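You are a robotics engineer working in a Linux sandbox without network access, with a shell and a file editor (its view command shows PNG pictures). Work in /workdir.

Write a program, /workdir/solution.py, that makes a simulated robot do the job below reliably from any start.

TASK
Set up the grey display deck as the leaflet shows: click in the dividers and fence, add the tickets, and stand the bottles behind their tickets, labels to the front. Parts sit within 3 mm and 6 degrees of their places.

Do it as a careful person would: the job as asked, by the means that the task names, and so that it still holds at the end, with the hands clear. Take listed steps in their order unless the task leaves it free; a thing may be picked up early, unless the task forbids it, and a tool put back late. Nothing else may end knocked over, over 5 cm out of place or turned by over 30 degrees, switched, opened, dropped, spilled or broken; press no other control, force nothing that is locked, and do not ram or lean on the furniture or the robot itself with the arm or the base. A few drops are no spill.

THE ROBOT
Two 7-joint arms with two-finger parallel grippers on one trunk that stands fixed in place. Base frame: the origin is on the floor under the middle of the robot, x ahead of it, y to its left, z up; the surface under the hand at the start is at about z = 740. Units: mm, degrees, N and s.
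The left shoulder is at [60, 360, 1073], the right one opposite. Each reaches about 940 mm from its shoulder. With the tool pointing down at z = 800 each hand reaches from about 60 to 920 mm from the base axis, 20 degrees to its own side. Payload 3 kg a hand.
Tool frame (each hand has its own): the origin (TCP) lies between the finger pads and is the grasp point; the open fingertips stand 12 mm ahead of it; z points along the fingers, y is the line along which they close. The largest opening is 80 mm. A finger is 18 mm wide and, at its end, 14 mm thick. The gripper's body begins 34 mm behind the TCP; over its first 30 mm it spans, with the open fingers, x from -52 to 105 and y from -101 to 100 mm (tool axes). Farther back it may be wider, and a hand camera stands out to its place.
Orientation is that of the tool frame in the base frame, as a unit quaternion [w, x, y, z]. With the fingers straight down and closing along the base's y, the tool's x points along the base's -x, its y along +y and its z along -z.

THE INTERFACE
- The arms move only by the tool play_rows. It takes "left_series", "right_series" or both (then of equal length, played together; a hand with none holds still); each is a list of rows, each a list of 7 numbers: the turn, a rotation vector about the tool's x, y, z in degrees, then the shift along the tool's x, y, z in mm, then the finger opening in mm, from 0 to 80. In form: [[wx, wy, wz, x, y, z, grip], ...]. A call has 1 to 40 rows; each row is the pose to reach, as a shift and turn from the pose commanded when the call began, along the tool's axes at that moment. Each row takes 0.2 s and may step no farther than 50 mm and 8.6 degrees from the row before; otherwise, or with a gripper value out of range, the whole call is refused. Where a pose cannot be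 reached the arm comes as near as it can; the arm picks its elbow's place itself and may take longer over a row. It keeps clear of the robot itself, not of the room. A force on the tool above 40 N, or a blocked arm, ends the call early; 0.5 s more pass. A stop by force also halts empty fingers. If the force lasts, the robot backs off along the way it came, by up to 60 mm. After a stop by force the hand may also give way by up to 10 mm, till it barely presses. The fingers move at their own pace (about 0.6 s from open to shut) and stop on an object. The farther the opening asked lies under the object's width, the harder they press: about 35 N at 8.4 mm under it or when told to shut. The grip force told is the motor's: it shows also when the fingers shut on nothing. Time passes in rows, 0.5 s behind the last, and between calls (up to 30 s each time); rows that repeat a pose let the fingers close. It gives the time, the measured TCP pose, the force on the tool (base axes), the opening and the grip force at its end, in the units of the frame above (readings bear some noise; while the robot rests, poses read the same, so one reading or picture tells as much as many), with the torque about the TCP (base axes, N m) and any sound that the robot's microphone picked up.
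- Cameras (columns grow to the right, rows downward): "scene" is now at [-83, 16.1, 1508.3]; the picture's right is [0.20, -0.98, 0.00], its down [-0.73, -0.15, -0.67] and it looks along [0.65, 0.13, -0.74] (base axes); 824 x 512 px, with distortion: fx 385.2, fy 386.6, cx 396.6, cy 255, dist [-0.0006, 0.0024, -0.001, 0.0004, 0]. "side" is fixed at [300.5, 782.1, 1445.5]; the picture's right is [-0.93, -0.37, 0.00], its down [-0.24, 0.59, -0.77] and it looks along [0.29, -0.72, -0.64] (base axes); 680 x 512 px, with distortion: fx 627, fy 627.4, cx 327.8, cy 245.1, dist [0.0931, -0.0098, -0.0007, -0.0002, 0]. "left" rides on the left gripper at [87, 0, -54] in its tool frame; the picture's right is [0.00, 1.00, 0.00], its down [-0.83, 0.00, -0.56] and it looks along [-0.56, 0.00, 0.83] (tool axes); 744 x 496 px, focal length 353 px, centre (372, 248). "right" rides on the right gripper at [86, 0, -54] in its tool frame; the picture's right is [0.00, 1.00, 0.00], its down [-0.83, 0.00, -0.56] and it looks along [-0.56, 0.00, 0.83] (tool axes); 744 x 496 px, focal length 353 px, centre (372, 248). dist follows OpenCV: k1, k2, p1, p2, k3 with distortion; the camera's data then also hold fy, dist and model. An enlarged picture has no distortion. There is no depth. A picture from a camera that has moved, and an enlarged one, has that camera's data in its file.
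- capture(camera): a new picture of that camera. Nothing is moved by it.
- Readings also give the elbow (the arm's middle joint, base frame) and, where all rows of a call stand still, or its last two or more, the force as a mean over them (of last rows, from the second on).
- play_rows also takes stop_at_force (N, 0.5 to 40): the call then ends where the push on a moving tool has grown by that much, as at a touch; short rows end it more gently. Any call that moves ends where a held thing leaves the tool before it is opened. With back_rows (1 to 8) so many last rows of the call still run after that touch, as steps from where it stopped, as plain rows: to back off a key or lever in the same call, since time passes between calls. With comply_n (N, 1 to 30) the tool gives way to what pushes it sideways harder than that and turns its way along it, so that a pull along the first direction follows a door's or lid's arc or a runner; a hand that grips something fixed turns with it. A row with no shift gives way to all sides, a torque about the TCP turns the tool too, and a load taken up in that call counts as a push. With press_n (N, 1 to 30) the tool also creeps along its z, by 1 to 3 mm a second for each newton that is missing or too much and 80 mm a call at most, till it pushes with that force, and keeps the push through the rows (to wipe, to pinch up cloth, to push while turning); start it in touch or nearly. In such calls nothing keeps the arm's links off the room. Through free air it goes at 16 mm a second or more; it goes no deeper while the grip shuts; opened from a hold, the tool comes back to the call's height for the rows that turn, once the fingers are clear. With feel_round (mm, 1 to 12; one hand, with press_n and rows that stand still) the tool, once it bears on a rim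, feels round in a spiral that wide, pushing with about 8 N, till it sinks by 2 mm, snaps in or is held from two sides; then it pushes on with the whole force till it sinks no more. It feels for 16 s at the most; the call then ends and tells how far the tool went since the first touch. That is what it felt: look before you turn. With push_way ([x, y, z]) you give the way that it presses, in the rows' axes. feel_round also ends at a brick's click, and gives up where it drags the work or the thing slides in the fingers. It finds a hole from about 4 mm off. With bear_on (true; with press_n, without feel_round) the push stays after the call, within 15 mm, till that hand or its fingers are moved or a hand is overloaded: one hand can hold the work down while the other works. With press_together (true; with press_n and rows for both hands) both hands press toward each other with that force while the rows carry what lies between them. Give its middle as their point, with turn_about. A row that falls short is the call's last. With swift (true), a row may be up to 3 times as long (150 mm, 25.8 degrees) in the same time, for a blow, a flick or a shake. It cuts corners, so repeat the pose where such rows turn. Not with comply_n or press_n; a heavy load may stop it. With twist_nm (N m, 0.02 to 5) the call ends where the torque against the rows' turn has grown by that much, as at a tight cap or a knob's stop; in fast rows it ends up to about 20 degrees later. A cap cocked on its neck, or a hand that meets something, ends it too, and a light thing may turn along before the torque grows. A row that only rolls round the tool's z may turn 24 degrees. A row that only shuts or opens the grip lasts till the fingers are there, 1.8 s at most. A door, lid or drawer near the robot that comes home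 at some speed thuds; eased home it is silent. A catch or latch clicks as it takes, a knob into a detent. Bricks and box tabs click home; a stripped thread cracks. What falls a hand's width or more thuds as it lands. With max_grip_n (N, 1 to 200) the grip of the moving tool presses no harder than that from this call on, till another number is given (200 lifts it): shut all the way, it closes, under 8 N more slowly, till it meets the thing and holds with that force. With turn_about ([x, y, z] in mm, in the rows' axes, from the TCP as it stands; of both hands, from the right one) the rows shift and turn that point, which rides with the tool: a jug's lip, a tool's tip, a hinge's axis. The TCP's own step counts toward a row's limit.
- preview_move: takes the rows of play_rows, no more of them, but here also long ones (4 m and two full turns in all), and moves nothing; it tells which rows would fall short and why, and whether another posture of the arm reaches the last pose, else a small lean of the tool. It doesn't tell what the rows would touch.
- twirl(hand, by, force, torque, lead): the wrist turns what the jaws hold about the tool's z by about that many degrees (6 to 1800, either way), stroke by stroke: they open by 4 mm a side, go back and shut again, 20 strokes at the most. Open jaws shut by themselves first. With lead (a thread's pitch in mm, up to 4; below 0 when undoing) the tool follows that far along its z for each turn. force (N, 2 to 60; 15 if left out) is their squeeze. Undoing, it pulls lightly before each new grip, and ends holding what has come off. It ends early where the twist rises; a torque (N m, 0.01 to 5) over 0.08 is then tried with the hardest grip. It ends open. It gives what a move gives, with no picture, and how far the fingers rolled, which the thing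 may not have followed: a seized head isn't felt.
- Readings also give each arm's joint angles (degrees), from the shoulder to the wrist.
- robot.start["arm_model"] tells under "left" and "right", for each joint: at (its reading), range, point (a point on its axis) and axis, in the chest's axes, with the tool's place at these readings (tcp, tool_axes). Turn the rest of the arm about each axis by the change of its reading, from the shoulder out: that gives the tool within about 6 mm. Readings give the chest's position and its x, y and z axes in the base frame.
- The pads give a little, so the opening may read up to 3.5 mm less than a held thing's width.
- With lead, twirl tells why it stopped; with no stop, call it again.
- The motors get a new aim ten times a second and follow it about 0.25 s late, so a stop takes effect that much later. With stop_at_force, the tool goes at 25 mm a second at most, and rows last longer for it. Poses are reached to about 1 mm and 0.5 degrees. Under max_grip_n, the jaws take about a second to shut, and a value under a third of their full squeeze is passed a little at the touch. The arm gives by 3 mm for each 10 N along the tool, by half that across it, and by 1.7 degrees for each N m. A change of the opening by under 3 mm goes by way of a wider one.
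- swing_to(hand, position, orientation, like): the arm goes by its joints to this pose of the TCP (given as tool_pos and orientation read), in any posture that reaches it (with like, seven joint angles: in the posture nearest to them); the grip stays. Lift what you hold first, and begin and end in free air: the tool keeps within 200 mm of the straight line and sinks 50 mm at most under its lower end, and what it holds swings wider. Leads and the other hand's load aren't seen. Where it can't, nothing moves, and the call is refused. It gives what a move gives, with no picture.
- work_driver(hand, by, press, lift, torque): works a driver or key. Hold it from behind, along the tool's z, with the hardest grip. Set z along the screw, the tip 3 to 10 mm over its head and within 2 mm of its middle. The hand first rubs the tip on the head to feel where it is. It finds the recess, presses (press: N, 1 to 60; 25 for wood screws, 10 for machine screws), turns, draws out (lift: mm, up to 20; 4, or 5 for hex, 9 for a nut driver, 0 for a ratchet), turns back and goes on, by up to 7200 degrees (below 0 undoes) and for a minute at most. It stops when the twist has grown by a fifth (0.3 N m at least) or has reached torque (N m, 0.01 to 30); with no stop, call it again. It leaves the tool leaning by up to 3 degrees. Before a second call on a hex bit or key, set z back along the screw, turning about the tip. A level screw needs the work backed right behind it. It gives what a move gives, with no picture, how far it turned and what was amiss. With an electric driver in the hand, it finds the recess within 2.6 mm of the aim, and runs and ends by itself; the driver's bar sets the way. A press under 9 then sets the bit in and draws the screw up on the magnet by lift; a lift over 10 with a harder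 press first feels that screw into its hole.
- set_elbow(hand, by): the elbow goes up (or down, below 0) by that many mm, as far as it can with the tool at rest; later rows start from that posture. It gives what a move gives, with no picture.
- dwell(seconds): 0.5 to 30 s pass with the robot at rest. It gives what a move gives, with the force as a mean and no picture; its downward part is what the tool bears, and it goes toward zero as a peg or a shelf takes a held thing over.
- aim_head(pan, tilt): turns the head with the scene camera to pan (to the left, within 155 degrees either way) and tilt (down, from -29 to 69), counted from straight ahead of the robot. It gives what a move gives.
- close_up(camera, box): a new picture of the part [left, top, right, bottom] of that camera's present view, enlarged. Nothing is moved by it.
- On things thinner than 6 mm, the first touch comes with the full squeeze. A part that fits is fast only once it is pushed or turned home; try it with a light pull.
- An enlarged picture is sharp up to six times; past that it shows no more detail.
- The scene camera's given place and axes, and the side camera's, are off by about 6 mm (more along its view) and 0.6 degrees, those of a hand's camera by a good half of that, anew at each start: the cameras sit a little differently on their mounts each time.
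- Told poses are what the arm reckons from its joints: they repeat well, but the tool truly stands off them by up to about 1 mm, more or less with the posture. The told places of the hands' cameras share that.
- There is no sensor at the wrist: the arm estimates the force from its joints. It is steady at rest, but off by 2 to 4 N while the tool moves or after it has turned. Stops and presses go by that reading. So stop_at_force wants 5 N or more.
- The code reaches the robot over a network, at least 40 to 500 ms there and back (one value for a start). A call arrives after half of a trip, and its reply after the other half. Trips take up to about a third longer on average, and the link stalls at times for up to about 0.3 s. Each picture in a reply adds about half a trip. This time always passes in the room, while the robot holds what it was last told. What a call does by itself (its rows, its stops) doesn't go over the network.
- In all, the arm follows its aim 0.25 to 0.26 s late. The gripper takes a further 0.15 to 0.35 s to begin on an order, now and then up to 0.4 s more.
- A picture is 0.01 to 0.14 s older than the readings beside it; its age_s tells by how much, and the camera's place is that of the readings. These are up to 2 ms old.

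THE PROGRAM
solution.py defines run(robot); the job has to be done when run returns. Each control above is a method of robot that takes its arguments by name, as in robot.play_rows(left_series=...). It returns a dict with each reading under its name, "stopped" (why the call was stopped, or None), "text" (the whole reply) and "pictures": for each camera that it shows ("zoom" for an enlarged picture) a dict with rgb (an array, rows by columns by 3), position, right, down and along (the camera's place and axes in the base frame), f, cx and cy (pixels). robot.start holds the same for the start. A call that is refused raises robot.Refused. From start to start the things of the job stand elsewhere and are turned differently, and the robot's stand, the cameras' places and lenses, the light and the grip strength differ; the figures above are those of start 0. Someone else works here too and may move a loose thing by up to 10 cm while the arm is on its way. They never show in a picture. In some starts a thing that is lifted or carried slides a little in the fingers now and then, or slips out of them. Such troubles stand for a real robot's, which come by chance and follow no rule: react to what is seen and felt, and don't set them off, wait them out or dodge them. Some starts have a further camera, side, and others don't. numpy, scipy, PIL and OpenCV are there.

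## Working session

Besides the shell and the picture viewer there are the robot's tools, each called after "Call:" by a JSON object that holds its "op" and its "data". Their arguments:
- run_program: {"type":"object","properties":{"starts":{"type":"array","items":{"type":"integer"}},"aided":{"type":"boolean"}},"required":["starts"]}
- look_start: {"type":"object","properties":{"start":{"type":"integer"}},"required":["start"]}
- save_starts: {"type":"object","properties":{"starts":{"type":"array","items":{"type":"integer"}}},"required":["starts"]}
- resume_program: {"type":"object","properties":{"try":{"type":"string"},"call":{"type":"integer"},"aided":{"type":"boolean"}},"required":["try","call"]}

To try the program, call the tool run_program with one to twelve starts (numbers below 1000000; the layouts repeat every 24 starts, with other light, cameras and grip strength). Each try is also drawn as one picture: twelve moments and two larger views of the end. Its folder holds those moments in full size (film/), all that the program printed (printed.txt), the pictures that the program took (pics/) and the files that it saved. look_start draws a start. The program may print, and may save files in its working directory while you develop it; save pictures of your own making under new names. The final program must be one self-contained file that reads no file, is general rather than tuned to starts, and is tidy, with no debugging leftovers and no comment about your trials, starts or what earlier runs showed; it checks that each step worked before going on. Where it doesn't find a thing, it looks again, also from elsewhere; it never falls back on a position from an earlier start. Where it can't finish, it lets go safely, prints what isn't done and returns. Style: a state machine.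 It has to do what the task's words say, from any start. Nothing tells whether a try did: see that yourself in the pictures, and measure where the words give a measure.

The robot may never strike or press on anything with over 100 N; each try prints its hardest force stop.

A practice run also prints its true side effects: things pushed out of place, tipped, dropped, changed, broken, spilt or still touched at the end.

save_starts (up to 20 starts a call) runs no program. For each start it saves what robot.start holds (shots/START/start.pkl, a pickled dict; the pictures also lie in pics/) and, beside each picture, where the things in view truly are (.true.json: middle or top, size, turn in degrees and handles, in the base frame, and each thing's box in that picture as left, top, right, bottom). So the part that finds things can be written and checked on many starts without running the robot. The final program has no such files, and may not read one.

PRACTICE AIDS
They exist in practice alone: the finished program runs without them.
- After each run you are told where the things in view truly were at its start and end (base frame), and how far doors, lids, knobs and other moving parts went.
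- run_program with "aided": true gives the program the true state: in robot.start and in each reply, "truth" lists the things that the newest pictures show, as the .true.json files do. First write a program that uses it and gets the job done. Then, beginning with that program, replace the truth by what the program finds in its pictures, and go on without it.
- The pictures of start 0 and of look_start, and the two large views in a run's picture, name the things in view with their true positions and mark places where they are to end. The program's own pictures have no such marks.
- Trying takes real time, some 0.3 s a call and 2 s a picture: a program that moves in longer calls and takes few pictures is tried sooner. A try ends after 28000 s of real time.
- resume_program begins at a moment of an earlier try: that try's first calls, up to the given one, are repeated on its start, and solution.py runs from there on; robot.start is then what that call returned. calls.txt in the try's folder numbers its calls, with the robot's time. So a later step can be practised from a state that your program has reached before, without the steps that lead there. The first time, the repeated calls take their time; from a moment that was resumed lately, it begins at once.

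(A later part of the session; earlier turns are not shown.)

```bash
cd /workdir && sed -n 1,300p src/j_job.py
```

```text
# ----------------------------------------------------------------------------
# The job
# ----------------------------------------------------------------------------

@dataclass(eq=False)
class Step:
    title: str
    stage: int       # steps of one stage may be done in any order
    kind: Kind
    place: Pose      # in the deck's frame
    thing: Thing = None
    done: bool = False
    failures: int = 0


def leaflet_steps(lanes):
    seat, sides = -PlateShape.FOOT_HEIGHT, DECK.LANE * np.array([1, 0, -1])
    steps = [Step(f"the {name} divider", 0, DIVIDER_KIND, Pose.level(DECK.DIVIDER_X, side * DECK.LANE / 2, seat, 180))
             for name, side in (("left", 1), ("right", -1))]
    steps += [Step("the fence", 1, FENCE_KIND, Pose.level(DECK.FENCE_X, 0, seat, 90))]
    steps += [Step(f"the {product} ticket", 2, TICKET_KINDS[product], Pose.level(DECK.TICKET_X, y, seat, -90))
              for product, y in zip(lanes, sides)]
    for stage, row, x in ((3, "back", DECK.BACK_ROW_X), (4, "front", DECK.FRONT_ROW_X)):
        steps += [Step(f"the {row} {product} bottle", stage, BOTTLE_KINDS[product], Pose.level(x, y, 0, 180))
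                  for product, y in zip(lanes, sides)]
    return steps


class Job:
    """A state machine: each state is a method that does one thing, checks it and returns the next state."""
    TABLE_GUESS = 740.0
    PATIENCE = 7     # troubles in a row

    def __init__(self, robot):
        self.link, self.world = Link(robot), World(self.TABLE_GUESS)
        self.arms = [Arm(self.link, self.world, side) for side in ("left", "right")]
        self.arms[0].other, self.arms[1].other = self.arms[::-1]
        self.head = Camera(self.link, "scene", robot.start["pictures"]["scene"])
        self.steps, self.step, self.move, self.views = [], None, None, []
        self.missing, self.last_seen, self.aim, self.troubles = [], None, None, 0

    def run(self, state):
        while state:
            try:
                state = state()
            except (Trouble, self.link.robot.Refused) as trouble:
                note(f"{state.__name__}: {trouble}")
                state = self.after_trouble(state)

    def after_trouble(self, state):
        self.troubles += 1
        if state == self.give_up:
            return self.report
        if self.troubles > self.PATIENCE:
            return self.give_up
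        return self.recover if self.steps else self.turn_head

    def use(self, arm):
        for other in self.arms:
            if other is not arm:
                other.park()
        return arm

    def nearer_arm(self, point):
        return self.use(min(self.arms, key=lambda arm: np.linalg.norm(arm.chain.points[0] - point)))

    # Getting to know the table

    def find_deck(self):
        self.use(None)
        world, views = self.world, [self.head.look()]
        deck = find_deck(views[0], world.table)
        if deck is None:
            raise Trouble("the deck is not in sight")
        views += [self.head.look(deck.place(lattice((-240, 320), ys, (-18, 40)))) for ys in ((-110, 480), (-420, 130))]
        deck = slide(views, DECK, deck, 16, 2, range(-6, 7))[0]
        world.deck = refine(views, DECK, deck, (5, 5, 0, 0, 0, 2))[0]
        world.leaflet = find_leaflet(views, world.deck)
        if world.leaflet is None:
            raise Trouble("the leaflet is not in sight")
        self.views = views[1:]
        return self.survey

    def turn_head(self):
        pan, tilt = ((5, 48), (-20, 48), (25, 48), (0, 36))[(self.troubles - 1) % 4]
        self.link("aim_head", pan=pan, tilt=tilt)
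        return self.find_deck

    def survey(self):
        """Each hand looks over its side of the table; the deck in these views tells how its camera sits."""
        world, seen = self.world, {}
        for arm in sorted(self.arms, key=lambda arm: -np.linalg.norm(arm.chain.points[0] - world.deck.p)):
            self.use(arm)
            views = [arm.look_from(world.deck.place((x, y * arm.sign, 0)), distance, [-arm.sign * yaw])
                     for x, y, distance, yaw in ((0, 260, 420, -30), (30, 0, 400, -40), (70, 0, 330, 30),
                                                 (70, 0, 380, 100), (70, 0, 330, 170), (60, 240, 400, 80))]
            seen[arm] = [view for view in views if view]
        rough = calibrate(seen[arm], world.deck)
        if rough is None:
            raise Trouble("the hand camera does not show the deck well")
        floor = self.feel_floor(arm, rough)
        decks = [calibrate(views, world.deck, floor) for views in seen.values()]
        if None in decks:
            raise Trouble("the hand camera does not show the deck well")
        world.deck, world.table = between(*decks, 0.5), floor - DECK.HEIGHT
        note("deck", world.deck.six(), decks[0].p - decks[1].p)
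        self.use(None)
        view = self.head.look(corners(DECK, world.deck))
        deck, share = deck_in(view, world.deck)
        note("anchor", share)
        if share < 0.5:
            raise Trouble("the head camera does not show the deck well")
        view.mount.error = view.told.inverse() @ world.deck @ deck.inverse() @ view.pose
        self.views += [view for views in seen.values() for view in views]
        return self.read_leaflet

    def feel_floor(self, arm, deck):
        spot = pointing_down(deck.place((68, 0, HandShape.TIP)), deck.yaw)
        arm.opening = 0.0
        arm.travel(spot.shifted(Z * 70))
        arm.move(spot.shifted(Z * 14))
        for _ in range(4):
            arm.press(6, 6)
            if arm.reading("force")[2] > 4:
                floor = arm.pose.p[2] - HandShape.TIP - 0.4
                note("floor", floor, arm.reading("force"))
                arm.move(spot.shifted(Z * 70))
                return floor
        raise Trouble("the fingers did not find the deck's floor")

    def read_leaflet(self):
        world = self.world
        world.leaflet = find_leaflet(self.views, world.deck) or world.leaflet
        plan = plan_points(world.leaflet).reshape(-1, 3)
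        lanes = read_lanes(self.head.look(np.vstack([plan - 60, plan + 60])), world.leaflet)
        if lanes is None:
            raise Trouble("the leaflet's plan cannot be read")
        self.steps = leaflet_steps(lanes)
        self.missing = [step.kind for step in self.steps]
        centre, reach = world.deck.place((60, 20, 0))[:2], (340, 520)
        patch = Patch(self.views, world.table, centre - reach, centre + reach, world.bodies())
        for thing in find_parts(patch, self.missing, world.bodies()):
            self.found(thing)
        world.map = TableMap(patch, world.loose)
        self.views, self.troubles = [], 0
        return self.choose

    def found(self, thing):
        self.missing.remove(thing.kind)
        self.world.loose.append(thing)

    def loosen(self, thing):
        """A part that was in its place has to be put there again."""
        for step in self.steps:
            if step.thing is thing and step.done:
                step.done = False
                self.world.placed.remove(thing)
                self.world.loose.append(thing)

    def lose(self, thing):
        self.loosen(thing)
        self.world.loose.remove(thing)
        self.missing.append(thing.kind)

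    def look_round(self, centre, yaws):
        """Pictures of the table round a point, from the nearer hand at these headings and from the head."""
        arm = self.nearer_arm(centre)
        out = heading(-arm.chain.inward(centre))
        views = [arm.look_from(centre, 350, [out + yaw, out + yaw + 20, out + yaw - 20]) for yaw in yaws]
        self.use(None)
        views.append(self.head.look(centre + lattice((-200, 200), (-200, 200), (0, 100))))
        return [view for view in views if view]

    def hunt(self, views, centre):
        """Add those of the missing parts that the views show round the centre."""
        world = self.world
        for kind in list(self.missing):
            others = world.bodies()
            merit, share, pose = Hunt(views, others, centre - (180, 180, 0), centre + (180, 180, 130)).find(kind)
            note("  hunt", kind.name, "%.2f %.2f" % (merit, share), middle(kind.shape, pose), TRUE(Thing(kind, pose), pose))
            if share > 0.45 and merit > (0.45 if kind.shape is BOTTLE else 0.2):
                self.found(Thing(kind, *face(views, kind.shape, world.at_rest(kind.shape, pose), others)))

    def check_parts(self, views, centre):
        """See that the parts round the centre are still where they were."""
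        world = self.world
        for thing in world.loose + world.placed:
            others = world.bodies(without=thing)
            if np.abs(thing.pose.p - centre).max() < 170 and len(showing(views, thing.shape, thing.pose, others)) > 1:
                pose, share = settle(views, thing.shape, thing.pose, others, 3)
                note("  still", thing.kind.name, "%.2f" % share, (thing.pose.inverse() @ pose).six())
                if share < 0.4:
                    self.lose(thing)
                elif steps_between(thing.pose, pose, 2.2, 4) > 1 and (thing in world.loose or thing.shape is BOTTLE):
                    self.loosen(thing)
                    thing.pose = pose

    def look_again(self):
        """Look round the place of a mishap, and for parts that are still missing all over the table."""
        world = self.world
        centres = list(world.deck.place(lattice((-130, 150), (0, 300, -300), [-DECK.HEIGHT])))
        if self.last_seen is not None:
            centres.append(np.array([*self.last_seen[:2], world.table]))
            centres.sort(key=lambda centre: np.linalg.norm(centre - self.last_seen))
        for centre in centres:
            views = self.look_round(centre, np.array([-90, 0, 90]) + 25 * (self.troubles % 3 - 1))
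            self.hunt(views, centre)
            known = len(world.bodies())
            self.check_parts(views, centre)
            if len(world.bodies()) < known:
                self.hunt(views, centre)
            if not self.missing:
                self.last_seen = None
                return self.choose
        raise Trouble(f"the {self.missing[0].name} is nowhere to be seen")

    # Moving one part

    def goal(self, step):
        return self.world.deck @ step.place

    def planners(self, step, thing):
        goals = [self.goal(step)] + [self.goal(step) @ HALF_TURN] * (step.kind is FENCE_KIND)
        return [Planner(self.world, self.arms, thing, goal) for goal in goals]

    def choose(self):
        """The next move: clear the deck of strays, go on with the present step, or take the easiest next one."""
        world, left = self.world, [step for step in self.steps if not step.done]
        if self.missing or self.last_seen is not None:
            return self.look_again
        if not left:
            return self.finish
        due = [step for step in left if step.stage == left[0].stage]
        due = [self.step] if self.step in due else due
        pairs = [(step, thing) for step in due for thing in ([step.thing] if step.thing in world.loose else world.loose)
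                 if thing.kind is step.kind]
        strays = [(next(step for step in due + left if step.kind is thing.kind), thing)
                  for thing in world.loose if world.off_deck(thing) < 4]
        options = [(move.cost - 4 * (world.off_deck(thing) < 40), step, move) for step, thing in strays or pairs
                   for planner in self.planners(step, thing) for move in [planner.next_move(step in due)] if move]
        options = options or [(move.cost, step, move) for step, thing in strays or pairs if thing.pose.lean > 20
                              for move in [self.planners(step, thing)[0].shove()] if move]
        if not options:
            thing = (strays or pairs)[self.troubles % len(strays or pairs)][1]
            self.last_seen = middle(thing.shape, thing.pose)
            self.lose(thing)
            raise Trouble(f"there is no way to take the {thing.kind.name}")
        _, step, self.move = min(options, key=lambda option: option[0])
        if step in due:
            self.step, step.thing = step, self.move.thing
        m = self.move
        note("==", step.title, m.arm.side, "cost %.1f" % m.cost, "grasp", m.grasp.pose.p, m.grasp.width, "skew", m.grasp.skew, "tilt %.0f" % (180 - (m.thing.pose @ m.grasp.entry).lean), "to", m.target.p, "%.0f" % m.target.yaw, "relay" * bool(m.relay))
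        return self.approach

    def sight(self, arm, thing, span):
        """Bring a loose thing's pose up to date from where the hand is."""
        view, others = arm.look(), self.world.bodies(without=thing)
        pose, _ = settle([view], thing.shape, thing.pose, others, span)
        share = borne_out([view], thing.shape, pose, others)
        note(" sight %.2f" % share, (thing.pose.inverse() @ pose).six(), TRUE(thing, pose))
        if share < 0.45:
            raise Trouble(f"the {thing.kind.name} is not where it was")
        thing.pose = pose
        return view

    def approach(self):
        """Look at the part from over it, and bring the open fingers round it."""
        arm, thing, grasp = self.use(self.move.arm), self.move.thing, self.move.grasp
        arm.opening = grasp.opening
        extent = np.ptp(thing.pose.place(thing.shape.skin)[:, :2], axis=0).max()
        arm.travel(thing.pose @ grasp.entry @ Pose(-Z * (60 + extent / 3)))
        self.sight(arm, thing, 10)
        arm.move(thing.pose @ grasp.entry @ Pose(-Z * (22 + grasp.width / 3)))
        self.sight(arm, thing, 3)
        entry = thing.pose @ grasp.entry
        if not grasp.by_touch:
            if arm.creep(entry, 9):
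                raise Trouble(f"the fingers met something on their way round the {thing.kind.name}")
            return self.take
        arm.creep(entry @ Pose(-Z * 4), 9)
        touched, deeper = arm.touch(9), entry.local(arm.pose.p)[2]
        note(" touched", touched, "%.1f" % deeper, arm.reading("force"))
        if not touched or deeper < -6:
            raise Trouble(f"the fingertips did not come to rest on the {thing.kind.name}")
        thing.pose = thing.pose.shifted(entry.R[:, 2] * deeper)
        return self.take if grasp.width else self.drag

    def drag(self):
        arm, thing, target = self.move.arm, self.move.thing, self.move.target
        shift = (target.p - thing.pose.p) * (1, 1, 0)
        count = int(np.linalg.norm(shift) / 3) + 1
        rows = [Pose(shift @ arm.pose.R * (i + 1) / count) for i in range(count)]
        reply = arm.play(rows, press_n=8, stop_at_force=15)
        note(" dragged", shift, reply["stopped"], arm.reading("force"))
        arm.move(arm.pose.shifted(Z * 40), step_mm=20)
        self.last_seen, self.move = middle(thing.shape, target), None
        self.troubles += 1
        self.lose(thing)
        return self.look_again if self.troubles <= self.PATIENCE else self.give_up
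```

```bash
cd /workdir && sed -n 300,570p src/j_job.py; cat tmp/dev.py tmp/exp_drop.py tmp/ed.py tmp/sum.sh
```

```text
    def close_on(self, move, pose):
        arm, thing, grasp = move.arm, move.thing, move.grasp
        arm.grip(0)
        note(" gap", arm.gap, (pose @ grasp.entry).local(arm.pose.p))
        if not -3 < arm.gap - grasp.width < 1.5 + abs(grasp.skew) / 3:
            raise Trouble(f"the fingers did not close on the {thing.kind.name}")
        offset = (arm.pose.inverse() @ pose).p - grasp.entry.inverse().p
        arm.held, arm.hold = thing, grasp.pose.inverse().shifted(offset * (1, 0, 1))

    def take(self):
        arm = self.move.arm
        self.close_on(self.move, self.move.thing.pose)
        arm.check(arm.move(arm.pose.shifted(Z * 30), step_mm=20))
        self.check_hold()
        return self.carry

    def check_hold(self):
        arm = self.move.arm
        if abs(arm.gap - self.move.grasp.width) > 3:
            raise Trouble(f"the {arm.held.kind.name} slipped out of the fingers")

    def look_at_deck(self, arm, thing, pose):
        """Pictures of a part at the deck from the hand and the head, in the arm's own reckoning, which is a
        little off: the deck in the hand's picture tells by how much, and so where the arm has to aim."""
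        world, near = self.world, arm.look()
        others = world.bodies(without=thing)[1:] + [(thing.shape, pose)]
        deck, share = refine([near], DECK, world.deck, (2, 2, 0.7, 0.15, 0.15, 0.3), others, (3, 2, 1.2, 0.8))
        note("  deck %.2f" % share, (world.deck.inverse() @ deck).six())
        if share < 0.4:
            raise Trouble("the hand camera does not show the deck well")
        shift = deck @ world.deck.inverse()
        far = self.head.look(corners(thing.shape, pose, 20), blockers=[(hand(arm.gap), arm.pose)])
        far.mount = Mount(far.told.inverse() @ shift @ far.pose)
        self.aim = shift @ self.move.target
        return [near, far]

    def measure_hold(self):
        """See how the part sits in the fingers; it counts as having slid only if that fits clearly better."""
        self.check_hold()
        arm = self.move.arm
        shape, tool, others = arm.held.shape, arm.pose, self.world.bodies(without=arm.held)
        meant = tool @ arm.hold
        views = self.look_at_deck(arm, arm.held, meant)
        pose = refine(views, shape, meant, (2, 1, 1, 0, 0, 0.3 * (shape is not BOTTLE)), others)[0]
        share = borne_out(views, shape, pose, others)
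        note("  kept %.2f" % share, (meant.inverse() @ pose).six(), TRUE(arm.held, self.move.target @ self.aim.inverse() @ pose))
        slid = slide(views, shape, meant, 12, 1.5, range(-12, 13, 3), others, tool.R.T[[0, 2, 1]])[0]
        slid = refine(views, shape, slid, np.abs(np.array([[3, 0.7, 2], [0.7, 3, 0.5]]) @ arm.hold.R).ravel(), others)[0]
        slid_share = borne_out(views, shape, slid, others)
        note("  slid %.2f" % slid_share, (meant.inverse() @ slid).six(), TRUE(arm.held, self.move.target @ self.aim.inverse() @ slid))
        if slid_share > share + 0.06:
            pose, share = slid, slid_share
        if share < 0.45:
            raise Trouble(f"the {arm.held.kind.name} does not sit well in the fingers")
        if shape is BOTTLE:
            turned = label_exactly(views, pose, others)
            note("  label", turned)
            if turned is None:
                raise Trouble("the label is not to be seen")
            pose = pose @ Pose(R=turn(Z * turned))
        arm.hold = tool.inverse() @ pose

    def bring(self, height):
        """Put the held part so high over its aim, as exactly as the arm's readings allow."""
        arm, pose = self.move.arm, self.aim.shifted(Z * height)
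        for _ in range(3):
            arm.check(arm.move(pose @ arm.hold.inverse(), step_mm=25))
            if steps_between(arm.pose @ arm.hold, pose, 0.6, 0.35) < 1:
                break

    def carry(self):
        arm, target = self.move.arm, self.move.target
        self.aim = target
        if self.move.relay:
            arm.travel(target @ arm.hold.inverse())
            return self.hand_over
        if not self.world.on_deck(target):
            arm.travel(target.shifted(Z * 26) @ arm.hold.inverse())
            return self.set_down
        if arm.held.shape is DIVIDER:     # the head has to see it from the side
            shown = arm.easiest([(abs(abs(yaw) - 55) / 30, target @ Pose.level(x, 0, 72, yaw) @ arm.hold.inverse())
                                 for yaw in (35, 55, 75, -35, -55, -75) for x in (30, 60)], room=8)
            if shown is not None:
                arm.travel(shown)
                self.measure_hold()
        rise = {BOTTLE: (-8, 0, 64), DIVIDER: (-8, 0, 40)}.get(arm.held.shape, (0, 0, 26))
        arm.travel(target.shifted(self.world.deck.R @ rise) @ arm.hold.inverse())
        if arm.held.shape is not DIVIDER:
            self.measure_hold()
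        return self.align

    def hand_over(self):
        """The other hand takes the plate by its faces; then the first one lets go and makes way."""
        giver, relay, thing = self.move.arm, self.move.relay, self.move.thing
        thing.pose, relay.arm.opening = giver.pose @ giver.hold, relay.grasp.opening
        relay.arm.travel(thing.pose @ relay.grasp.pose @ Pose(-Z * 55))
        self.check_hold()
        view, others = relay.arm.look(), [(hand(giver.gap), giver.pose)]
        pose = slide([view], thing.shape, thing.pose, 6, 1.5, range(-9, 10, 3), others, thing.pose.R.T)[0]
        pose = refine([view], thing.shape, pose, (3, 3, 0.5, 3, 0.5, 3), others)[0]
        shares = [borne_out([view], thing.shape, guess, others) for guess in (thing.pose, pose)]
        note(" passing", np.array(shares) * 100, (thing.pose.inverse() @ pose).six(), TRUE(thing, thing.pose), TRUE(thing, pose))
        if shares[1] > max(shares[0], 0.45):
            thing.pose = pose
        if relay.arm.creep(thing.pose @ relay.grasp.pose, 9) or not relay.arm.at(thing.pose @ relay.grasp.pose):
            raise Trouble(f"the {relay.arm.side} hand did not get round the {thing.kind.name}")
        self.close_on(relay, thing.pose)
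        opening, giver.held, self.move = self.move.grasp.opening, None, relay
        giver.grip(opening)
        giver.check(giver.move(giver.pose @ Pose(-Z * 60), step_mm=30))
        self.use(relay.arm)
        self.check_hold()
        return self.carry

    def align(self):
        sunk = self.world.deck.p[2] - self.move.target.p[2]
        self.bring(sunk + 5)
        self.measure_hold()
        self.bring(sunk + 3)
        note("  aim", (self.aim.inverse() @ self.move.arm.pose @ self.move.arm.hold).six())
        return self.set_down if self.move.thing.shape is BOTTLE else self.insert

    def height_left(self):
        arm = self.move.arm
        return (arm.pose @ arm.hold).p[2] - self.aim.p[2]

    def insert(self):
        """Lower a plate's foot into its slot, feeling for the slot if it bears on the rim, and push."""
        arm, self.link.clicked = self.move.arm, False
        met = arm.creep(arm.pose.shifted(-Z * self.height_left()), 9, 2.5)
        note("  lowered", met, "%.1f" % self.height_left(), arm.reading("force"), self.link.clicked)
        if self.height_left() > 5.5 and not self.link.clicked:
            reply = arm.press(18, 4, feel_round=3)
            note("  felt", "%.1f" % self.height_left(), reply["text"].split("first touch")[-1][:24])
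        arm.press(22, 9)
        note("  pressed", "%.1f" % self.height_left(), arm.reading("force"), self.link.clicked)
        if self.height_left() > 5.5 and not self.link.clicked:
            raise Trouble(f"the {arm.held.kind.name} did not go into its slot")
        return self.release

    def set_down(self):
        arm = self.move.arm
        if self.height_left() > 14:
            self.bring(12)
        met = arm.creep(arm.pose.shifted(-Z * (self.height_left() + 1)), 8, 2.0)
        note("  set", met, "%.1f" % self.height_left(), arm.reading("force"))
        self.check_hold()
        return self.release

    def release(self):
        arm, thing, grasp = self.move.arm, self.move.thing, self.move.grasp
        thing.pose, arm.held = self.move.target, None
        arm.grip(grasp.opening)
        arm.check(arm.move(arm.pose @ Pose(-Z * 45), step_mm=30))
        if not self.world.on_deck(thing.pose):
            self.move = None
            return self.choose
        return self.inspect if thing.shape is BOTTLE or self.link.clicked else self.push_home

    def push_home(self):
        """Press on the plate's top edge with the shut fingers; where they stop tells whether it is down."""
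        arm, shape = self.move.arm, self.move.thing.shape
        tips = Pose(self.aim.place(Z * shape.height), arm.pose.R)
        tips = tips.shifted(tips.p - tips.place(Z * HandShape.TIP + 0 * X) + Z * 9 * abs(tips.R[2, 0]))
        arm.opening = 0.0
        arm.check(arm.move(tips.shifted(Z * 30), tips.shifted(Z * 9), step_mm=20))
        for force in (15, 30):
            arm.press(force, 9)
            proud = arm.pose.p[2] - tips.p[2]
            note("  pushed", "%.1f" % proud, arm.reading("force"), self.link.clicked)
            if proud < 1.5 and (self.link.clicked or shape is TICKET):
                break
        arm.move(tips.shifted(Z * 45), step_mm=20)
        if abs(proud) > 2.2:
            raise Trouble(f"the {self.move.thing.kind.name} is not down in its slot")
        return self.inspect

    def inspect(self):
        """See that the part is in its place."""
        arm, thing, world = self.move.arm, self.move.thing, self.world
        others, over = world.bodies(without=thing), arm.pose
        if thing.shape is BOTTLE:
            arm.check(arm.move(over.shifted(world.deck.R @ (-110, 0, 0))))
        views = self.look_at_deck(arm, thing, self.aim)
        pose = self.aim
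        if thing.shape is BOTTLE:
            pose = slide(views, BOTTLE, pose, 6, 1, others=others)[0]
            note("  alone", (self.aim.inverse() @ refine(views[:1], BOTTLE, pose, (3, 3, 0, 0, 0, 0), others)[0]).p)
            pose = refine(views, BOTTLE, pose, (3, 3, 0, 0, 0, 0), others)[0]
            pose = pose @ Pose(R=turn(Z * (label_exactly(views, pose, others) or 0)))
        share = borne_out(views, thing.shape, pose, others)
        note("  inspect %.2f" % share, (self.aim.inverse() @ pose).six(), TRUE(thing, self.move.target @ self.aim.inverse() @ pose))
        if share < 0.45:
            raise Trouble(f"the {thing.kind.name} is not in its place")
        if steps_between(self.aim, pose, 1.2, 2.5) > 1 + 0.3 * self.move.nudges:
            self.move.nudges += 1
            return self.nudge(pose, over)
        world.loose.remove(thing)
        world.placed.append(thing)
        self.step.done, self.move, self.troubles = True, None, 0
        return self.choose

    def nudge(self, pose, over):
        """Take a bottle that stands a little off, and set it right."""
        arm, tool = self.move.arm, pose @ self.move.grasp.pose
        arm.check(arm.move(over, tool @ Pose(-Z * 24), step_mm=30))
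        if self.move.nudges > 4 or arm.creep(tool, 9):
            raise Trouble(f"the {self.move.thing.kind.name} cannot be set right")
        self.close_on(self.move, pose)
        self.bring(2)
        return self.set_down

    # Troubles, and the end

    def recover(self):
        """A part that is still held is tried again or put aside; else the hands get clear, and it is looked for."""
        move = self.move
        if move is None:
            return self.look_again
        arm, thing = move.arm, move.thing
        if move.relay and arm.held and not arm.other.parked:
            arm.other.withdraw(move.relay.grasp.opening)
            arm.other.park()
        if arm.held and abs(arm.gap - move.grasp.width) < 3:
            arm.move(arm.pose.shifted(Z * 20), step_mm=20)
            move.failures += 1
            return self.carry if move.failures < 2 else self.put_aside
        self.last_seen = middle(thing.shape, arm.pose @ arm.hold if arm.held else thing.pose)
        self.move = None
        self.lose(thing)
        arm.withdraw(move.grasp.opening)
        return self.look_again

    def put_aside(self):
        """Set the held part down on the table, to begin anew after a look at the deck."""
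        move = self.move
        planner = self.planners(next(step for step in self.steps if step.kind is move.thing.kind), move.thing)[0]
        kept = [Move(0, move.thing, move.arm, move.grasp)]
        aside = planner.via(kept) or planner.via_lying(kept)
        if aside is None:
            raise Trouble(f"there is no room to put the {move.thing.kind.name} down")
        self.move, self.last_seen = aside, move.target.p if self.world.on_deck(move.target) else aside.target.p
        return self.carry

    def give_up(self):
        for arm in self.arms:
            if arm.held:
                arm.creep(arm.pose.shifted(-Z * min(self.world.obstacles().height(arm.held.shape, arm.pose @ arm.hold), 170)), 8)
                arm.held = None
                arm.grip(min(arm.gap + 12, 80))
                arm.move(arm.pose @ Pose(-Z * 45), step_mm=30)
        self.use(None)
        return self.report

    def finish(self):
        self.use(None)
        return self.report

    def report(self):
        left = [step.title for step in self.steps if not step.done] if self.steps else ["everything"]
        print("Not done: " + ", ".join(left) if left else "The display is set up.")


def run(robot):
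    job = Job(robot)
    job.run(job.find_deck)



# ---- development harness (not part of the final program) ----
import os, pickle, time, traceback
KINDS = {k.name: k for k in [DIVIDER_KIND, FENCE_KIND, *TICKET_KINDS.values(), *BOTTLE_KINDS.values()]}


class Logged:
    def __init__(self, robot, count=0):
        self.robot, self.start, self.Refused, self.count = robot, robot.start, robot.Refused, count
        self.file, self.t, self.pics = open("trace.txt", "w"), robot.start["time_s"], 0
        self.truth, self.truths = [], {}
        self.cpu = time.process_time()

    def __getattr__(self, name):
        def call(**kw):
            cpu = time.process_time() - self.cpu
            self.count += 1
            try:
                r = getattr(self.robot, name)(**kw)
            except self.Refused as e:
                self.file.write(f"{self.count} {name} REFUSED {e}\n")
                self.cpu = time.process_time()
                raise
            side = "left" if "left_series" in kw else "right" if "right_series" in kw else kw.get("hand")
            self.t = r.get("time_s", self.t)
            if r.get("truth") and r.get("pictures"):
                self.truth = [t for t in getattr(self, "truth", []) if self.t - t["t"] < 1.5] + [dict(t, t=self.t) for t in r["truth"]]
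                self.truths = getattr(self, "truths", {})
                self.truths[self.count] = r["truth"]
                pickle.dump(self.truths, open("truths.pkl", "wb"))
            line = f"{self.count} {self.t:.0f}s cpu{cpu:.1f} {name}"
            if side and f"{side}_tool_pos" in r:
                w, *xyz = r[f"{side}_orientation"]
                R = Rotation.from_quat([*xyz, w]).as_matrix()
                rows = kw.get(side + "_series", [])
                line += f" {side[0]} n{len(rows)} p{np.round(r[side + '_tool_pos'], 1)} z{np.round(R[:, 2] * 100).astype(int)} q{np.round(r[side + '_joint angles']).astype(int)} f{np.round(r[side + '_force']).astype(int)} gap {r[side + '_finger_gap']}"
                line += " " + " ".join(f"{k}={v}" for k, v in kw.items() if k in ("stop_at_force", "press_n", "feel_round"))
                extra = [l for l in r["text"].split("\n") if not l.startswith(("left", "right", "time_s", "chest", "head pan")) and l.strip()]
                line += " | " + " ".join(extra)[:400]
            else:
                line += f" {kw.get('camera', '')}"
            self.file.write(line + "\n")
            self.file.flush()
            self.cpu = time.process_time()
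            return r
        return call


def dump(job):
    w = job.world
    things = w.loose + w.placed
    state = dict(table=w.table, deck=w.deck.six(), leaflet=w.leaflet.six(), n_loose=len(w.loose),
                 things=[(t.kind.name, t.pose.p, t.pose.R, t.sure) for t in things], map=dict(w.map.__dict__),
                 mounts=[c.mount.error.six() for c in [job.head] + [a.camera for a in job.arms]],
                 head=(job.head.lens.told.p, job.head.lens.told.R),
                 opening=[a.opening for a in job.arms], missing=[k.name for k in job.missing],
                 lanes=[s.kind.name.split()[0] for s in job.steps[3:6]], step=job.steps.index(job.step) if job.step else None,
                 steps=[(s.done, s.failures, things.index(s.thing) if s.thing in things else None) for s in job.steps],
                 readings={k: v for k, v in job.link.readings.items() if k != "pictures"})
    os.makedirs("states", exist_ok=True)
    pickle.dump(state, open(f"states/{job.link.robot.count}.pkl", "wb"))


def restore(job, state):
    w = job.world
    w.table, w.deck, w.leaflet = state["table"], Pose.of(state["deck"]), Pose.of(state["leaflet"])
    things = [Thing(KINDS[n], Pose(p, R), s) for n, p, R, s in state["things"]]
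    w.loose, w.placed = things[:state["n_loose"]], things[state["n_loose"]:]
    w.map = TableMap.__new__(TableMap)
    w.map.__dict__.update(state["map"])
    for c, e in zip([job.head] + [a.camera for a in job.arms], state["mounts"]):
        c.mount.error = Pose.of(e)
    for a, o in zip(job.arms, state["opening"]):
        a.opening = o
    job.missing = [KINDS[n] for n in state["missing"]]
    job.steps = leaflet_steps(state["lanes"])
    for s, (done, failures, i) in zip(job.steps, state["steps"]):
        s.done, s.failures, s.thing = done, failures, None if i is None else things[i]
    job.step = None if state["step"] is None else job.steps[state["step"]]


def note(*a):
    robot = NOW[0]
    text = " ".join(str(x) for x in a)
    robot.file.write(f"    # {text}\n")
    LOG.write(f"{robot.count} {robot.t:.0f}s {text}\n")
    LOG.flush()


def TRUE(thing, pose):
    """truth minus estimate: centre (base axes), yaw; true tilt and estimated lean"""
    words = thing.kind.name.split()
    same = [t for t in getattr(NOW[0], "truth", []) if all(w in t["name"] for w in words) and "centre" in t]
    if not same:
        return ""
    c = middle(thing.shape, pose)
    t = min(same[::-1], key=lambda t: np.linalg.norm(t["centre"] - c))
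    yaw = wrap(t["yaw"] - pose.yaw - (90 if thing.shape in (BOTTLE, DIVIDER) else 0), 180 if thing.shape is FENCE else 360)
    return f"TRUE d{np.array(t['centre']) - c} yaw {yaw:.0f} tilt {t['tilt']}/{pose.lean:.1f}"


NOW, LOG = [None], None


def run(robot):
    global LOG
    np.set_printoptions(suppress=True, precision=1, linewidth=150)
    LOG = open("log.txt", "w")
    resumed = robot.start["time_s"] > 1
    path = open("/workdir/tmp/resume.txt").read().strip() if resumed else None
    NOW[0] = Logged(robot, int(os.path.basename(path)[:-4]) if resumed else 0)
    job = Job(NOW[0])
    choose = job.choose
    job.PATIENCE = int(open('/workdir/tmp/patience.txt').read())

    def choose_and_dump():
        dump(job)
        return choose()
    choose_and_dump.__name__ = "choose"
    job.choose = choose_and_dump
    t0 = time.time()
    try:
        if resumed:
            restore(job, pickle.load(open(path, "rb")))
            job.run(job.choose)
        else:
            job.run(job.find_deck)
    finally:
        note("END real %.0f s cpu %.0f s" % (time.time() - t0, time.process_time()))


def save_case(job, views, centre, path):
    w = job.world
    pickle.dump(dict(views=[dict(rgb=v.rgb, pose=v.pose.six(), f=v.f, centre=v.centre,
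                                 blockers=[(s.boxes[-1][1][1] * -2, p.six()) for s, p in v.blockers]) for v in views],
                     table=w.table, deck=w.deck.six(), leaflet=w.leaflet.six(), centre=centre,
                     things=[(t.kind.name, t.pose.six(), t in w.placed) for t in w.loose + w.placed],
                     missing=[k.name for k in job.missing], truth=list(NOW[0].truth) if NOW[0] else []), open(path, "wb"))


plain_look_round = Job.look_round


def look_round_and_save(self, centre, *a, **k):
    views = plain_look_round(self, centre, *a, **k)
    os.makedirs("cases", exist_ok=True)
    save_case(self, views, centre, f"cases/{NOW[0].count}.pkl")
    return views


Job.look_round = look_round_and_save


# practice only: let parts fall, to exercise the recovery. tmp/drops.txt: chance for plates, for bottles, last stage
CHANCES = [float(x) for x in open("/workdir/tmp/drops.txt").read().split()]
DROP = dict(rows=None, random=None, count=0)
plain_take, plain_play, plain_choose = Job.take, Arm.play, Job.choose


def take(self):
    DROP["random"] = DROP["random"] or np.random.default_rng(int(abs(self.world.deck.p.sum() * 1000)))
    step, rng = self.step, DROP["random"]
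    DROP["rows"] = None
    if step and step.failures < 1 and self.move.thing.pose.lean < 1 + 90 * (self.move.thing.shape is BOTTLE):
        if rng.random() < CHANCES[self.move.thing.shape is BOTTLE]:
            DROP["rows"], DROP["step"] = int(rng.integers(4, 36 if self.move.thing.shape is DIVIDER else 26)), step
    return plain_take(self)


def play(self, steps, **options):
    if self.held and DROP["rows"] is not None and not options and self.opening == 0:
        if DROP["rows"] < len(steps):
            i, DROP["rows"] = DROP["rows"], None
            DROP["step"].failures += 1
            rows = [[*map(float, turn_vector(s.R)), *map(float, s.p), 0.0 if k < i - 2 else self.gap + 9] for k, s in enumerate(steps[:i + 2])]
            self.link("play_rows", **{f"{self.side}_series": rows + [rows[-1]] * 3})
            note("DROP", self.held.kind.name, self.world.deck.local((self.pose @ self.hold).p))
            return dict(plain_play(self, [Pose()]), stopped="the held thing left the tool")
        DROP["rows"] -= len(steps)
    return plain_play(self, steps, **options)


def choose(self):
    left = [s for s in self.steps if not s.done]
    return self.finish if left and left[0].stage > CHANCES[2] else plain_choose(self)


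Job.take, Arm.play, Job.choose = take, play, choose
import os
os.chdir('/workdir')
def sub(path,old,new,count=1):
    s=open(path).read(); assert old in s,(path,old); open(path,'w').write(s.replace(old,new,count))
def cut(path,start,end,new):
    s=open(path).read(); i=s.index(start); j=s.index(end,i); open(path,'w').write(s[:i]+new+s[j:])
#!/bin/bash
# sum.sh RUNPREFIX : troubles per run
for r in $(ls -d /workdir/runs/$1_* | sort -V); do echo "=== $(basename $r): moves $(grep -c '==' $r/log.txt) $(tail -1 $r/log.txt | cut -d' ' -f2-)"; awk '/==/{last=$0; sub(/ cost.*/,"",last); sub(/.*== /,"",last)} /^[0-9]+ [0-9]+s [a-z_]+: /{print "   " substr($0,1,130) "  <" last ">"}' $r/log.txt; grep -h "leant\|Traceback" $r/trace.txt $r/printed.txt | cut -c1-200; done
```

Call:
{"op": "run_program", "data": {"starts": [6], "aided": true}}

```text
start 6: the program ran to its end; ended at 751 s after 397 calls; force stops 0; side effects: none; picture: runs/019_start6/film.png
truly, at the start (base frame, mm): pine price ticket middle [565.0, 93.0, 759.0], turned -117.0 degrees; small pine disinfectant bottle middle [681.0, 293.0, 762.0], turned -89.0 degrees; small pine disinfectant bottle middle [683.0, 446.0, 763.0], turned -89.0 degrees; whitener price ticket middle [563.0, -5.0, 759.0], turned -81.0 degrees; small fabric whitener bottle middle [675.0, 364.0, 762.0], turned -91.0 degrees; small fabric whitener bottle middle [564.0, -147.0, 762.0], turned -179.0 degrees; rose price ticket middle [514.0, 100.0, 759.0], turned -66.0 degrees; small rose floor cleaner bottle middle [825.0, 419.0, 763.0], turned -172.0 degrees; small rose floor cleaner bottle middle [807.0, 286.0, 811.0], turned 45.0 degrees; lane divider middle [732.0, -61.0, 769.0], turned -91.0 degrees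; lane divider middle [779.0, -123.0, 769.0], turned -73.0 degrees; front fence middle [841.0, -201.0, 756.0], turned 12.0 degrees
truly, at the end (base frame, mm): pine price ticket middle [651.0, 171.0, 769.0], turned -90.0 degrees; small pine disinfectant bottle middle [681.0, 293.0, 762.0], turned -89.0 degrees; small pine disinfectant bottle middle [683.0, 446.0, 763.0], turned -89.0 degrees; whitener price ticket middle [651.0, 100.0, 769.0], turned -90.0 degrees; small fabric whitener bottle middle [675.0, 364.0, 762.0], turned -91.0 degrees; small fabric whitener bottle middle [564.0, -147.0, 762.0], turned -179.0 degrees; rose price ticket middle [651.0, 30.0, 769.0], turned -90.0 degrees; small rose floor cleaner bottle middle [825.0, 419.0, 763.0], turned -172.0 degrees; small rose floor cleaner bottle middle [807.0, 286.0, 811.0], turned 45.0 degrees; lane divider middle [754.0, 136.0, 779.0], turned -90.0 degrees; lane divider middle [754.0, 65.0, 779.0], turned -90.0 degrees; front fence middle [680.0, 100.0, 766.0], turned -90.0 degrees; offer peg middle [610.0, 608.0, 752.0], turned 90.0 degrees
Not done: the back pine bottle, the back whitener bottle, the back rose bottle, the front pine bottle, the front whitener bottle, the front rose bottle
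```

```bash
cd /workdir && grep -v "still\|guess\|  deck\|  kept\|  slid" runs/019_start6/log.txt | cut -c1-190
```

```text
39 74s floor 758.0 [-0.8  1.2  6. ]
40 75s deck [637.2 100.1 758.    0.    0.   -0. ] [ 0.3 -0.7 -0. ]
42 85s anchor 1.0
43 85s lanes (np.float64(4.887500066310167), ('pine', 'whitener', 'rose')) (np.float64(2.7607844099402428), ('rose', 'whitener', 'pine'))
43 85s == the left divider left cost 1.6 grasp [ 0.  0. 50.] 4.0 skew 0.0 tilt 10 to [753.7 135.4 750. ] 180 
46 109s  sight 0.98 [-0.4 -0.7 -0.1  0.   0.   0. ] TRUE d[ 0.6 -0.2 -0.5] yaw -0 tilt 0/0.0
48 111s  sight 0.90 [-0.1 -0.  -0.1  0.   0.  -0. ] TRUE d[ 0.5 -0.2 -0.4] yaw -0 tilt 0/0.0
50 114s  gap 3.6 [-0.3 -0.3 -1.1]
52 117s DROP divider [  94.4 -161.4   42.5]
53 119s carry: the left arm was stopped: the held thing left the tool
66 144s   hunt divider 0.59 0.85 [731.8 -62.4 769.4] TRUE d[ 0.2  0.4 -0.4] yaw -0 tilt 0/0.3
66 144s == the left divider left cost 1.6 grasp [ 0.  0. 50.] 4.0 skew 0.0 tilt 10 to [753.7 135.4 750. ] 180 
69 159s  sight 1.00 [ 0.6 -0.6  0.  -0.  -0.   0. ] TRUE d[ 0.8 -0.2 -0. ] yaw -0 tilt 0/0.0
71 161s  sight 0.97 [-1.  -0.   0.   0.   0.  -0.1] TRUE d[-0.2 -0.3 -0.1] yaw -0 tilt 0/0.0
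73 164s  gap 3.6 [0.4 0.2 0. ]
86 181s   aim [ 0.4  0.6 10.6  0.4 -0.3 -0.4]
87 182s   lowered False 1.4 [1.  0.9 3.1] False
88 185s   pressed 0.3 [-5.8  2.6 20.7] True
92 188s   inspect 0.95 [0. 0. 0. 0. 0. 0.] TRUE d[0.3 0.6 0. ] yaw 0 tilt 0/0.0
92 188s == the right divider right cost 2.1 grasp [ 0.  0. 50.] 4.0 skew 0.0 tilt 10 to [753.7  64.7 750. ] 180 
96 201s  sight 0.95 [-2.2 -0.1  0.   0.   0.   0. ] TRUE d[-1.1 -0.5 -0.2] yaw 0 tilt 0/0.0
98 203s  sight 0.93 [-0.3  0.2  0.   0.   0.  -0.1] TRUE d[-1.5 -0.4 -0.3] yaw 1 tilt 0/0.0
100 206s  gap 3.6 [ 0.  -0.1 -1.2]
107 217s DROP divider [108.3 -35.4  32.5]
108 218s carry: the right arm was stopped: the held thing left the tool
119 245s   hunt divider 0.59 0.78 [746.8  50.4 763.3] TRUE d[ 1.2 -0.4 -1.3] yaw 180 tilt 95/94.2
119 245s == the right divider left cost 10.2 grasp [ 56. -14.   4.] 8.0 skew 4.0 tilt 1 to [548.3 104.4 856.2] 150 relay
122 260s  sight 0.93 [-0.5 -0.4  0.1 -0.   0.1 -0. ] TRUE d[ 0.8 -0.5 -0.7] yaw 180 tilt 95/94.6
124 262s  sight 0.96 [ 0.2 -0.4  0.  -0.  -0.   0. ] TRUE d[ 0.9 -0.4 -1.1] yaw 180 tilt 95/94.6
126 266s  touched True 1.6 [-0.8  2.1  7.1]
127 267s  gap 7.0 [-1.3 -0.7 -0.4]
134 279s  passing [32.9 95.7] [-0.9  0.6  0.  -3.2 -0.1 -0.1] TRUE d[-0.1 -1.1 -1.3] yaw -0 tilt 38/34.8 TRUE d[ 0.  1. -0.] yaw -0 tilt 38/37.9
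136 284s  gap 3.6 [0.5 0.3 0.2]
145 300s   set False 0.8 [-0.9  0.8  3.9]
147 302s == the right divider right cost 2.0 grasp [ 0.  0. 50.] 4.0 skew 0.0 tilt 10 to [753.7  64.7 750. ] 180 
149 306s  sight 0.96 [-0.1 -0.5  0.2  0.   0.  -0.3] TRUE d[ 0.4  0.8 -0.2] yaw 0 tilt 0/0.0
151 307s  sight 0.97 [-0.7 -0.2  0.2  0.   0.   0. ] TRUE d[ 0.6  0.1 -0.4] yaw 0 tilt 0/0.0
153 311s  gap 3.6 [-0.6  0.2 -0.1]
166 328s   aim [ 0.2 -0.3 11.3 -0.3  0.2 -0.3]
167 330s   lowered False 1.9 [-0.9  0.2  2. ] False
168 333s   pressed 0.6 [-8.7 -7.2 20.7] True
172 336s   inspect 0.75 [0. 0. 0. 0. 0. 0.] TRUE d[0.3 0.3 0. ] yaw 0 tilt 0/0.0
172 336s == the fence right cost 3.7 grasp [ 0.  0. 29.] 4.0 skew 0.0 tilt 10 to [679.2 100.1 750. ] 90 
174 342s  sight 0.90 [-3.9 -0.1 -0.1  0.   0.  -0. ] TRUE d[4.8 1.7 0.3] yaw -0 tilt 0/0.0
176 344s  sight 0.99 [-0.3 -0.  -0.1  0.   0.   0. ] TRUE d[5.1 1.8 0.5] yaw -0 tilt 0/0.0
178 348s  gap 3.4 [-0.4  0.3 -0.3]
180 354s DROP fence [ 48.9  -8.6 110.2]
181 355s carry: the right arm was stopped: the held thing left the tool
194 383s   hunt fence 0.54 0.74 [771.3 -49.9 779.6] TRUE d[ 0.7 -0.1  0.4] yaw -0 tilt 100/98.7
194 383s == the fence right cost 11.6 grasp [ 58. -14.   4.] 8.0 skew 4.0 tilt 22 to [533.9  79.4 869.7] -30 relay
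197 405s  sight 0.83 [ 0.5 -0.6  0.1 -0.1  0.1  0. ] TRUE d[0.5 0.6 0.1] yaw -0 tilt 100/98.8
199 407s  sight 0.86 [ 0.2 -0.1  0.2 -0.4  0.  -0.2] TRUE d[0.4 0.8 0.2] yaw -0 tilt 100/99.2
202 412s  touched True 1.2 [-1.8 -2.7  5.5]
203 414s  gap 7.0 [-0.4 -0.9 -0.5]
208 423s  passing [38.  90.6] [-2.  -1.1 -0.2 -3.  -0.1  0.1] TRUE d[-1.8  1.2  0.5] yaw 0 tilt 53/49.8 TRUE d[0.1 0.5 0.4] yaw 0 tilt 53/52.8
210 428s  gap 3.6 [ 0.8  0.7 -0.1]
219 443s   set False -0.4 [0.5 0.9 0.9]
221 446s == the fence left cost 1.9 grasp [ 0.  0. 29.] 4.0 skew 0.0 tilt 0 to [679.2 100.1 750. ] 90 
223 456s  sight 0.95 [ 0.6 -0.3  0.1  0.   0.   0.3] TRUE d[ 0.3 -0.3 -0.1] yaw -0 tilt 0/0.0
225 458s  sight 0.99 [-0.9 -0.1  0.   0.   0.   0.1] TRUE d[-0.5 -0.6 -0.1] yaw -0 tilt 0/0.0
227 461s  gap 3.4 [-0.7  0.4 -0.2]
238 475s   aim [ 0.3  0.1 10.9  0.  -0.1  0.1]
239 477s   lowered False 0.2 [ 2.3 -0.9  2. ] True
240 479s   pressed 0.1 [-8.6  3.6 20.1] True
244 483s   inspect 0.91 [0. 0. 0. 0. 0. 0.] TRUE d[ 0.8 -0.1  0. ] yaw 0 tilt 0/0.0
244 483s == the whitener ticket left cost 1.7 grasp [ 0.  0. 30.] 4.0 skew 0.0 tilt 0 to [650.2 100.1 750. ] -90 
246 487s  sight 0.95 [-0.   0.3  0.   0.   0.   0.2] TRUE d[ 1.2 -0.4  0.3] yaw -0 tilt 0/0.0
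248 488s  sight 0.95 [ 0.4  0.1 -0.   0.   0.  -0.1] TRUE d[ 1.1 -0.   0.3] yaw -0 tilt 0/0.0
250 492s  gap 3.6 [ 0.4 -0.7  0.7]
252 495s DROP whitener ticket [ -76.  -105.3   31.7]
253 496s carry: the left arm was stopped: the held thing left the tool
268 525s   hunt whitener ticket 0.66 0.68 [560.6  -5.1 758. ] TRUE d[1.4 0.1 1. ] yaw -1 tilt 0/2.6
268 525s == the whitener ticket left cost 1.7 grasp [ 0.  0. 30.] 4.0 skew 0.0 tilt 0 to [650.2 100.1 750. ] -90 
270 535s  sight 0.92 [-1.4  0.6  0.  -0.  -0.  -0.3] TRUE d[ 1.  -1.4 -0. ] yaw -0 tilt 0/0.0
272 536s  sight 0.92 [ 1.9  0.1 -0.  -0.  -0.  -0.1] TRUE d[0.6 0.4 0. ] yaw -0 tilt 0/0.0
274 540s  gap 3.6 [-0.1 -0.3  0.4]
286 552s   aim [-0.6  0.2 10.6 -0.4 -0.1 -0.2]
287 553s   lowered False 0.5 [-0.3 -1.1 -0.1] False
288 556s   pressed -0.6 [-7.8  6.2 21. ] False
292 564s   pushed -0.5 [-4.3  2.6 15.3] False
295 565s   inspect 0.82 [0. 0. 0. 0. 0. 0.] TRUE d[ 0.8 -0.1  0. ] yaw 0 tilt 0/0.0
295 565s == the rose ticket right cost 1.7 grasp [ 0.  0. 30.] 4.0 skew 0.0 tilt 0 to [650.2  29.3 750. ] -90 
300 578s  sight 0.93 [-0.3  0.6 -0.   0.   0.  -0.3] TRUE d[ 0.5 -0.5  0.3] yaw 1 tilt 0/0.0
302 580s  sight 0.93 [-0.9 -0.2  0.   0.   0.   0.4] TRUE d[ 1.  -1.2  0.3] yaw 0 tilt 0/0.0
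304 583s  gap 3.6 [-0.3 -0.   0.3]
314 594s   aim [-0.2 -0.8 11.2  0.1 -0.   0.4]
315 596s   lowered False 0.0 [-1.5  0.   1.4] False
316 598s   pressed -0.3 [-8.1 -5.3 21.5] False
320 606s   pushed -0.8 [-3.5 -3.  15.2] False
323 608s   inspect 0.85 [0. 0. 0. 0. 0. 0.] TRUE d[0.8 0.7 0. ] yaw 0 tilt 0/0.0
323 608s == the pine ticket left cost 1.8 grasp [ 0.  0. 30.] 4.0 skew 0.0 tilt 0 to [650.2 170.8 750. ] -90 
327 619s  sight 0.86 [ 0.2  0.4 -0.   0.   0.   0.6] TRUE d[0.7 0.9 0.2] yaw -1 tilt 0/0.0
329 621s  sight 0.81 [ 0.4 -0.4  0.   0.   0.  -0.5] TRUE d[1.2 1.1 0.2] yaw -1 tilt 0/0.0
331 624s  gap 3.6 [-0.8 -0.  -0.1]
333 630s DROP pine ticket [13.2 70.5 18.3]
334 631s carry: the left arm was stopped: the held thing left the tool
344 650s   hunt pine ticket 0.20 0.73 [641.2 169.8 776.7] TRUE d[ 1.8  0.2 -2.7] yaw 180 tilt 27/29.1
354 674s   hunt pine ticket 0.28 0.78 [642.8 170.4 774.3] TRUE d[ 0.2 -0.4 -0.3] yaw -180 tilt 27/27.3
354 674s == the pine ticket right cost 5.0 grasp [ 0.  0. 31.] 4.0 skew -0.0 tilt 27 to [497.2  90.2 740. ] -48 
356 689s  sight 0.78 [ 0.4 -0.1  0.6 -0.   0.2  0.1] TRUE d[ 0.5  0.1 -0.7] yaw -0 tilt 27/27.3
358 690s  sight 0.83 [ 0.6 -0.4  0.7 -0.1  0.2  0.2] TRUE d[ 1.2  0.9 -1.1] yaw -0 tilt 27/27.3
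360 694s  gap 3.6 [-0.  -0.6  0.7]
367 704s   set False 1.5 [ 1.1 -1.2  5.3]
369 707s == the pine ticket left cost 2.0 grasp [ 0.  0. 30.] 4.0 skew 0.0 tilt 0 to [650.2 170.8 750. ] -90 
374 717s  sight 0.75 [-2.2  0.2  0.1  0.   0.  -0.2] TRUE d[ 1.1 -0.9 -0.1] yaw 0 tilt 0/0.0
376 719s  sight 0.95 [ 0.  -0.2 -0.   0.   0.  -0.2] TRUE d[ 1.2 -0.7 -0.1] yaw 0 tilt 0/0.0
378 722s  gap 3.6 [ 0.1 -0.6  0.1]
386 732s   aim [-0.1  0.  11.2  0.1 -0.  -0.1]
387 734s   lowered False 0.3 [ 2.4 -0.4 -0.1] False
388 736s   pressed -0.7 [-6.5  1.4 21.9] False
392 744s   pushed -0.5 [-1.5  1.4 14.5] False
395 746s   inspect 0.92 [0. 0. 0. 0. 0. 0.] TRUE d[0.8 0.2 0. ] yaw 0 tilt 0/0.0
397 751s END real 655 s cpu 145 s
```

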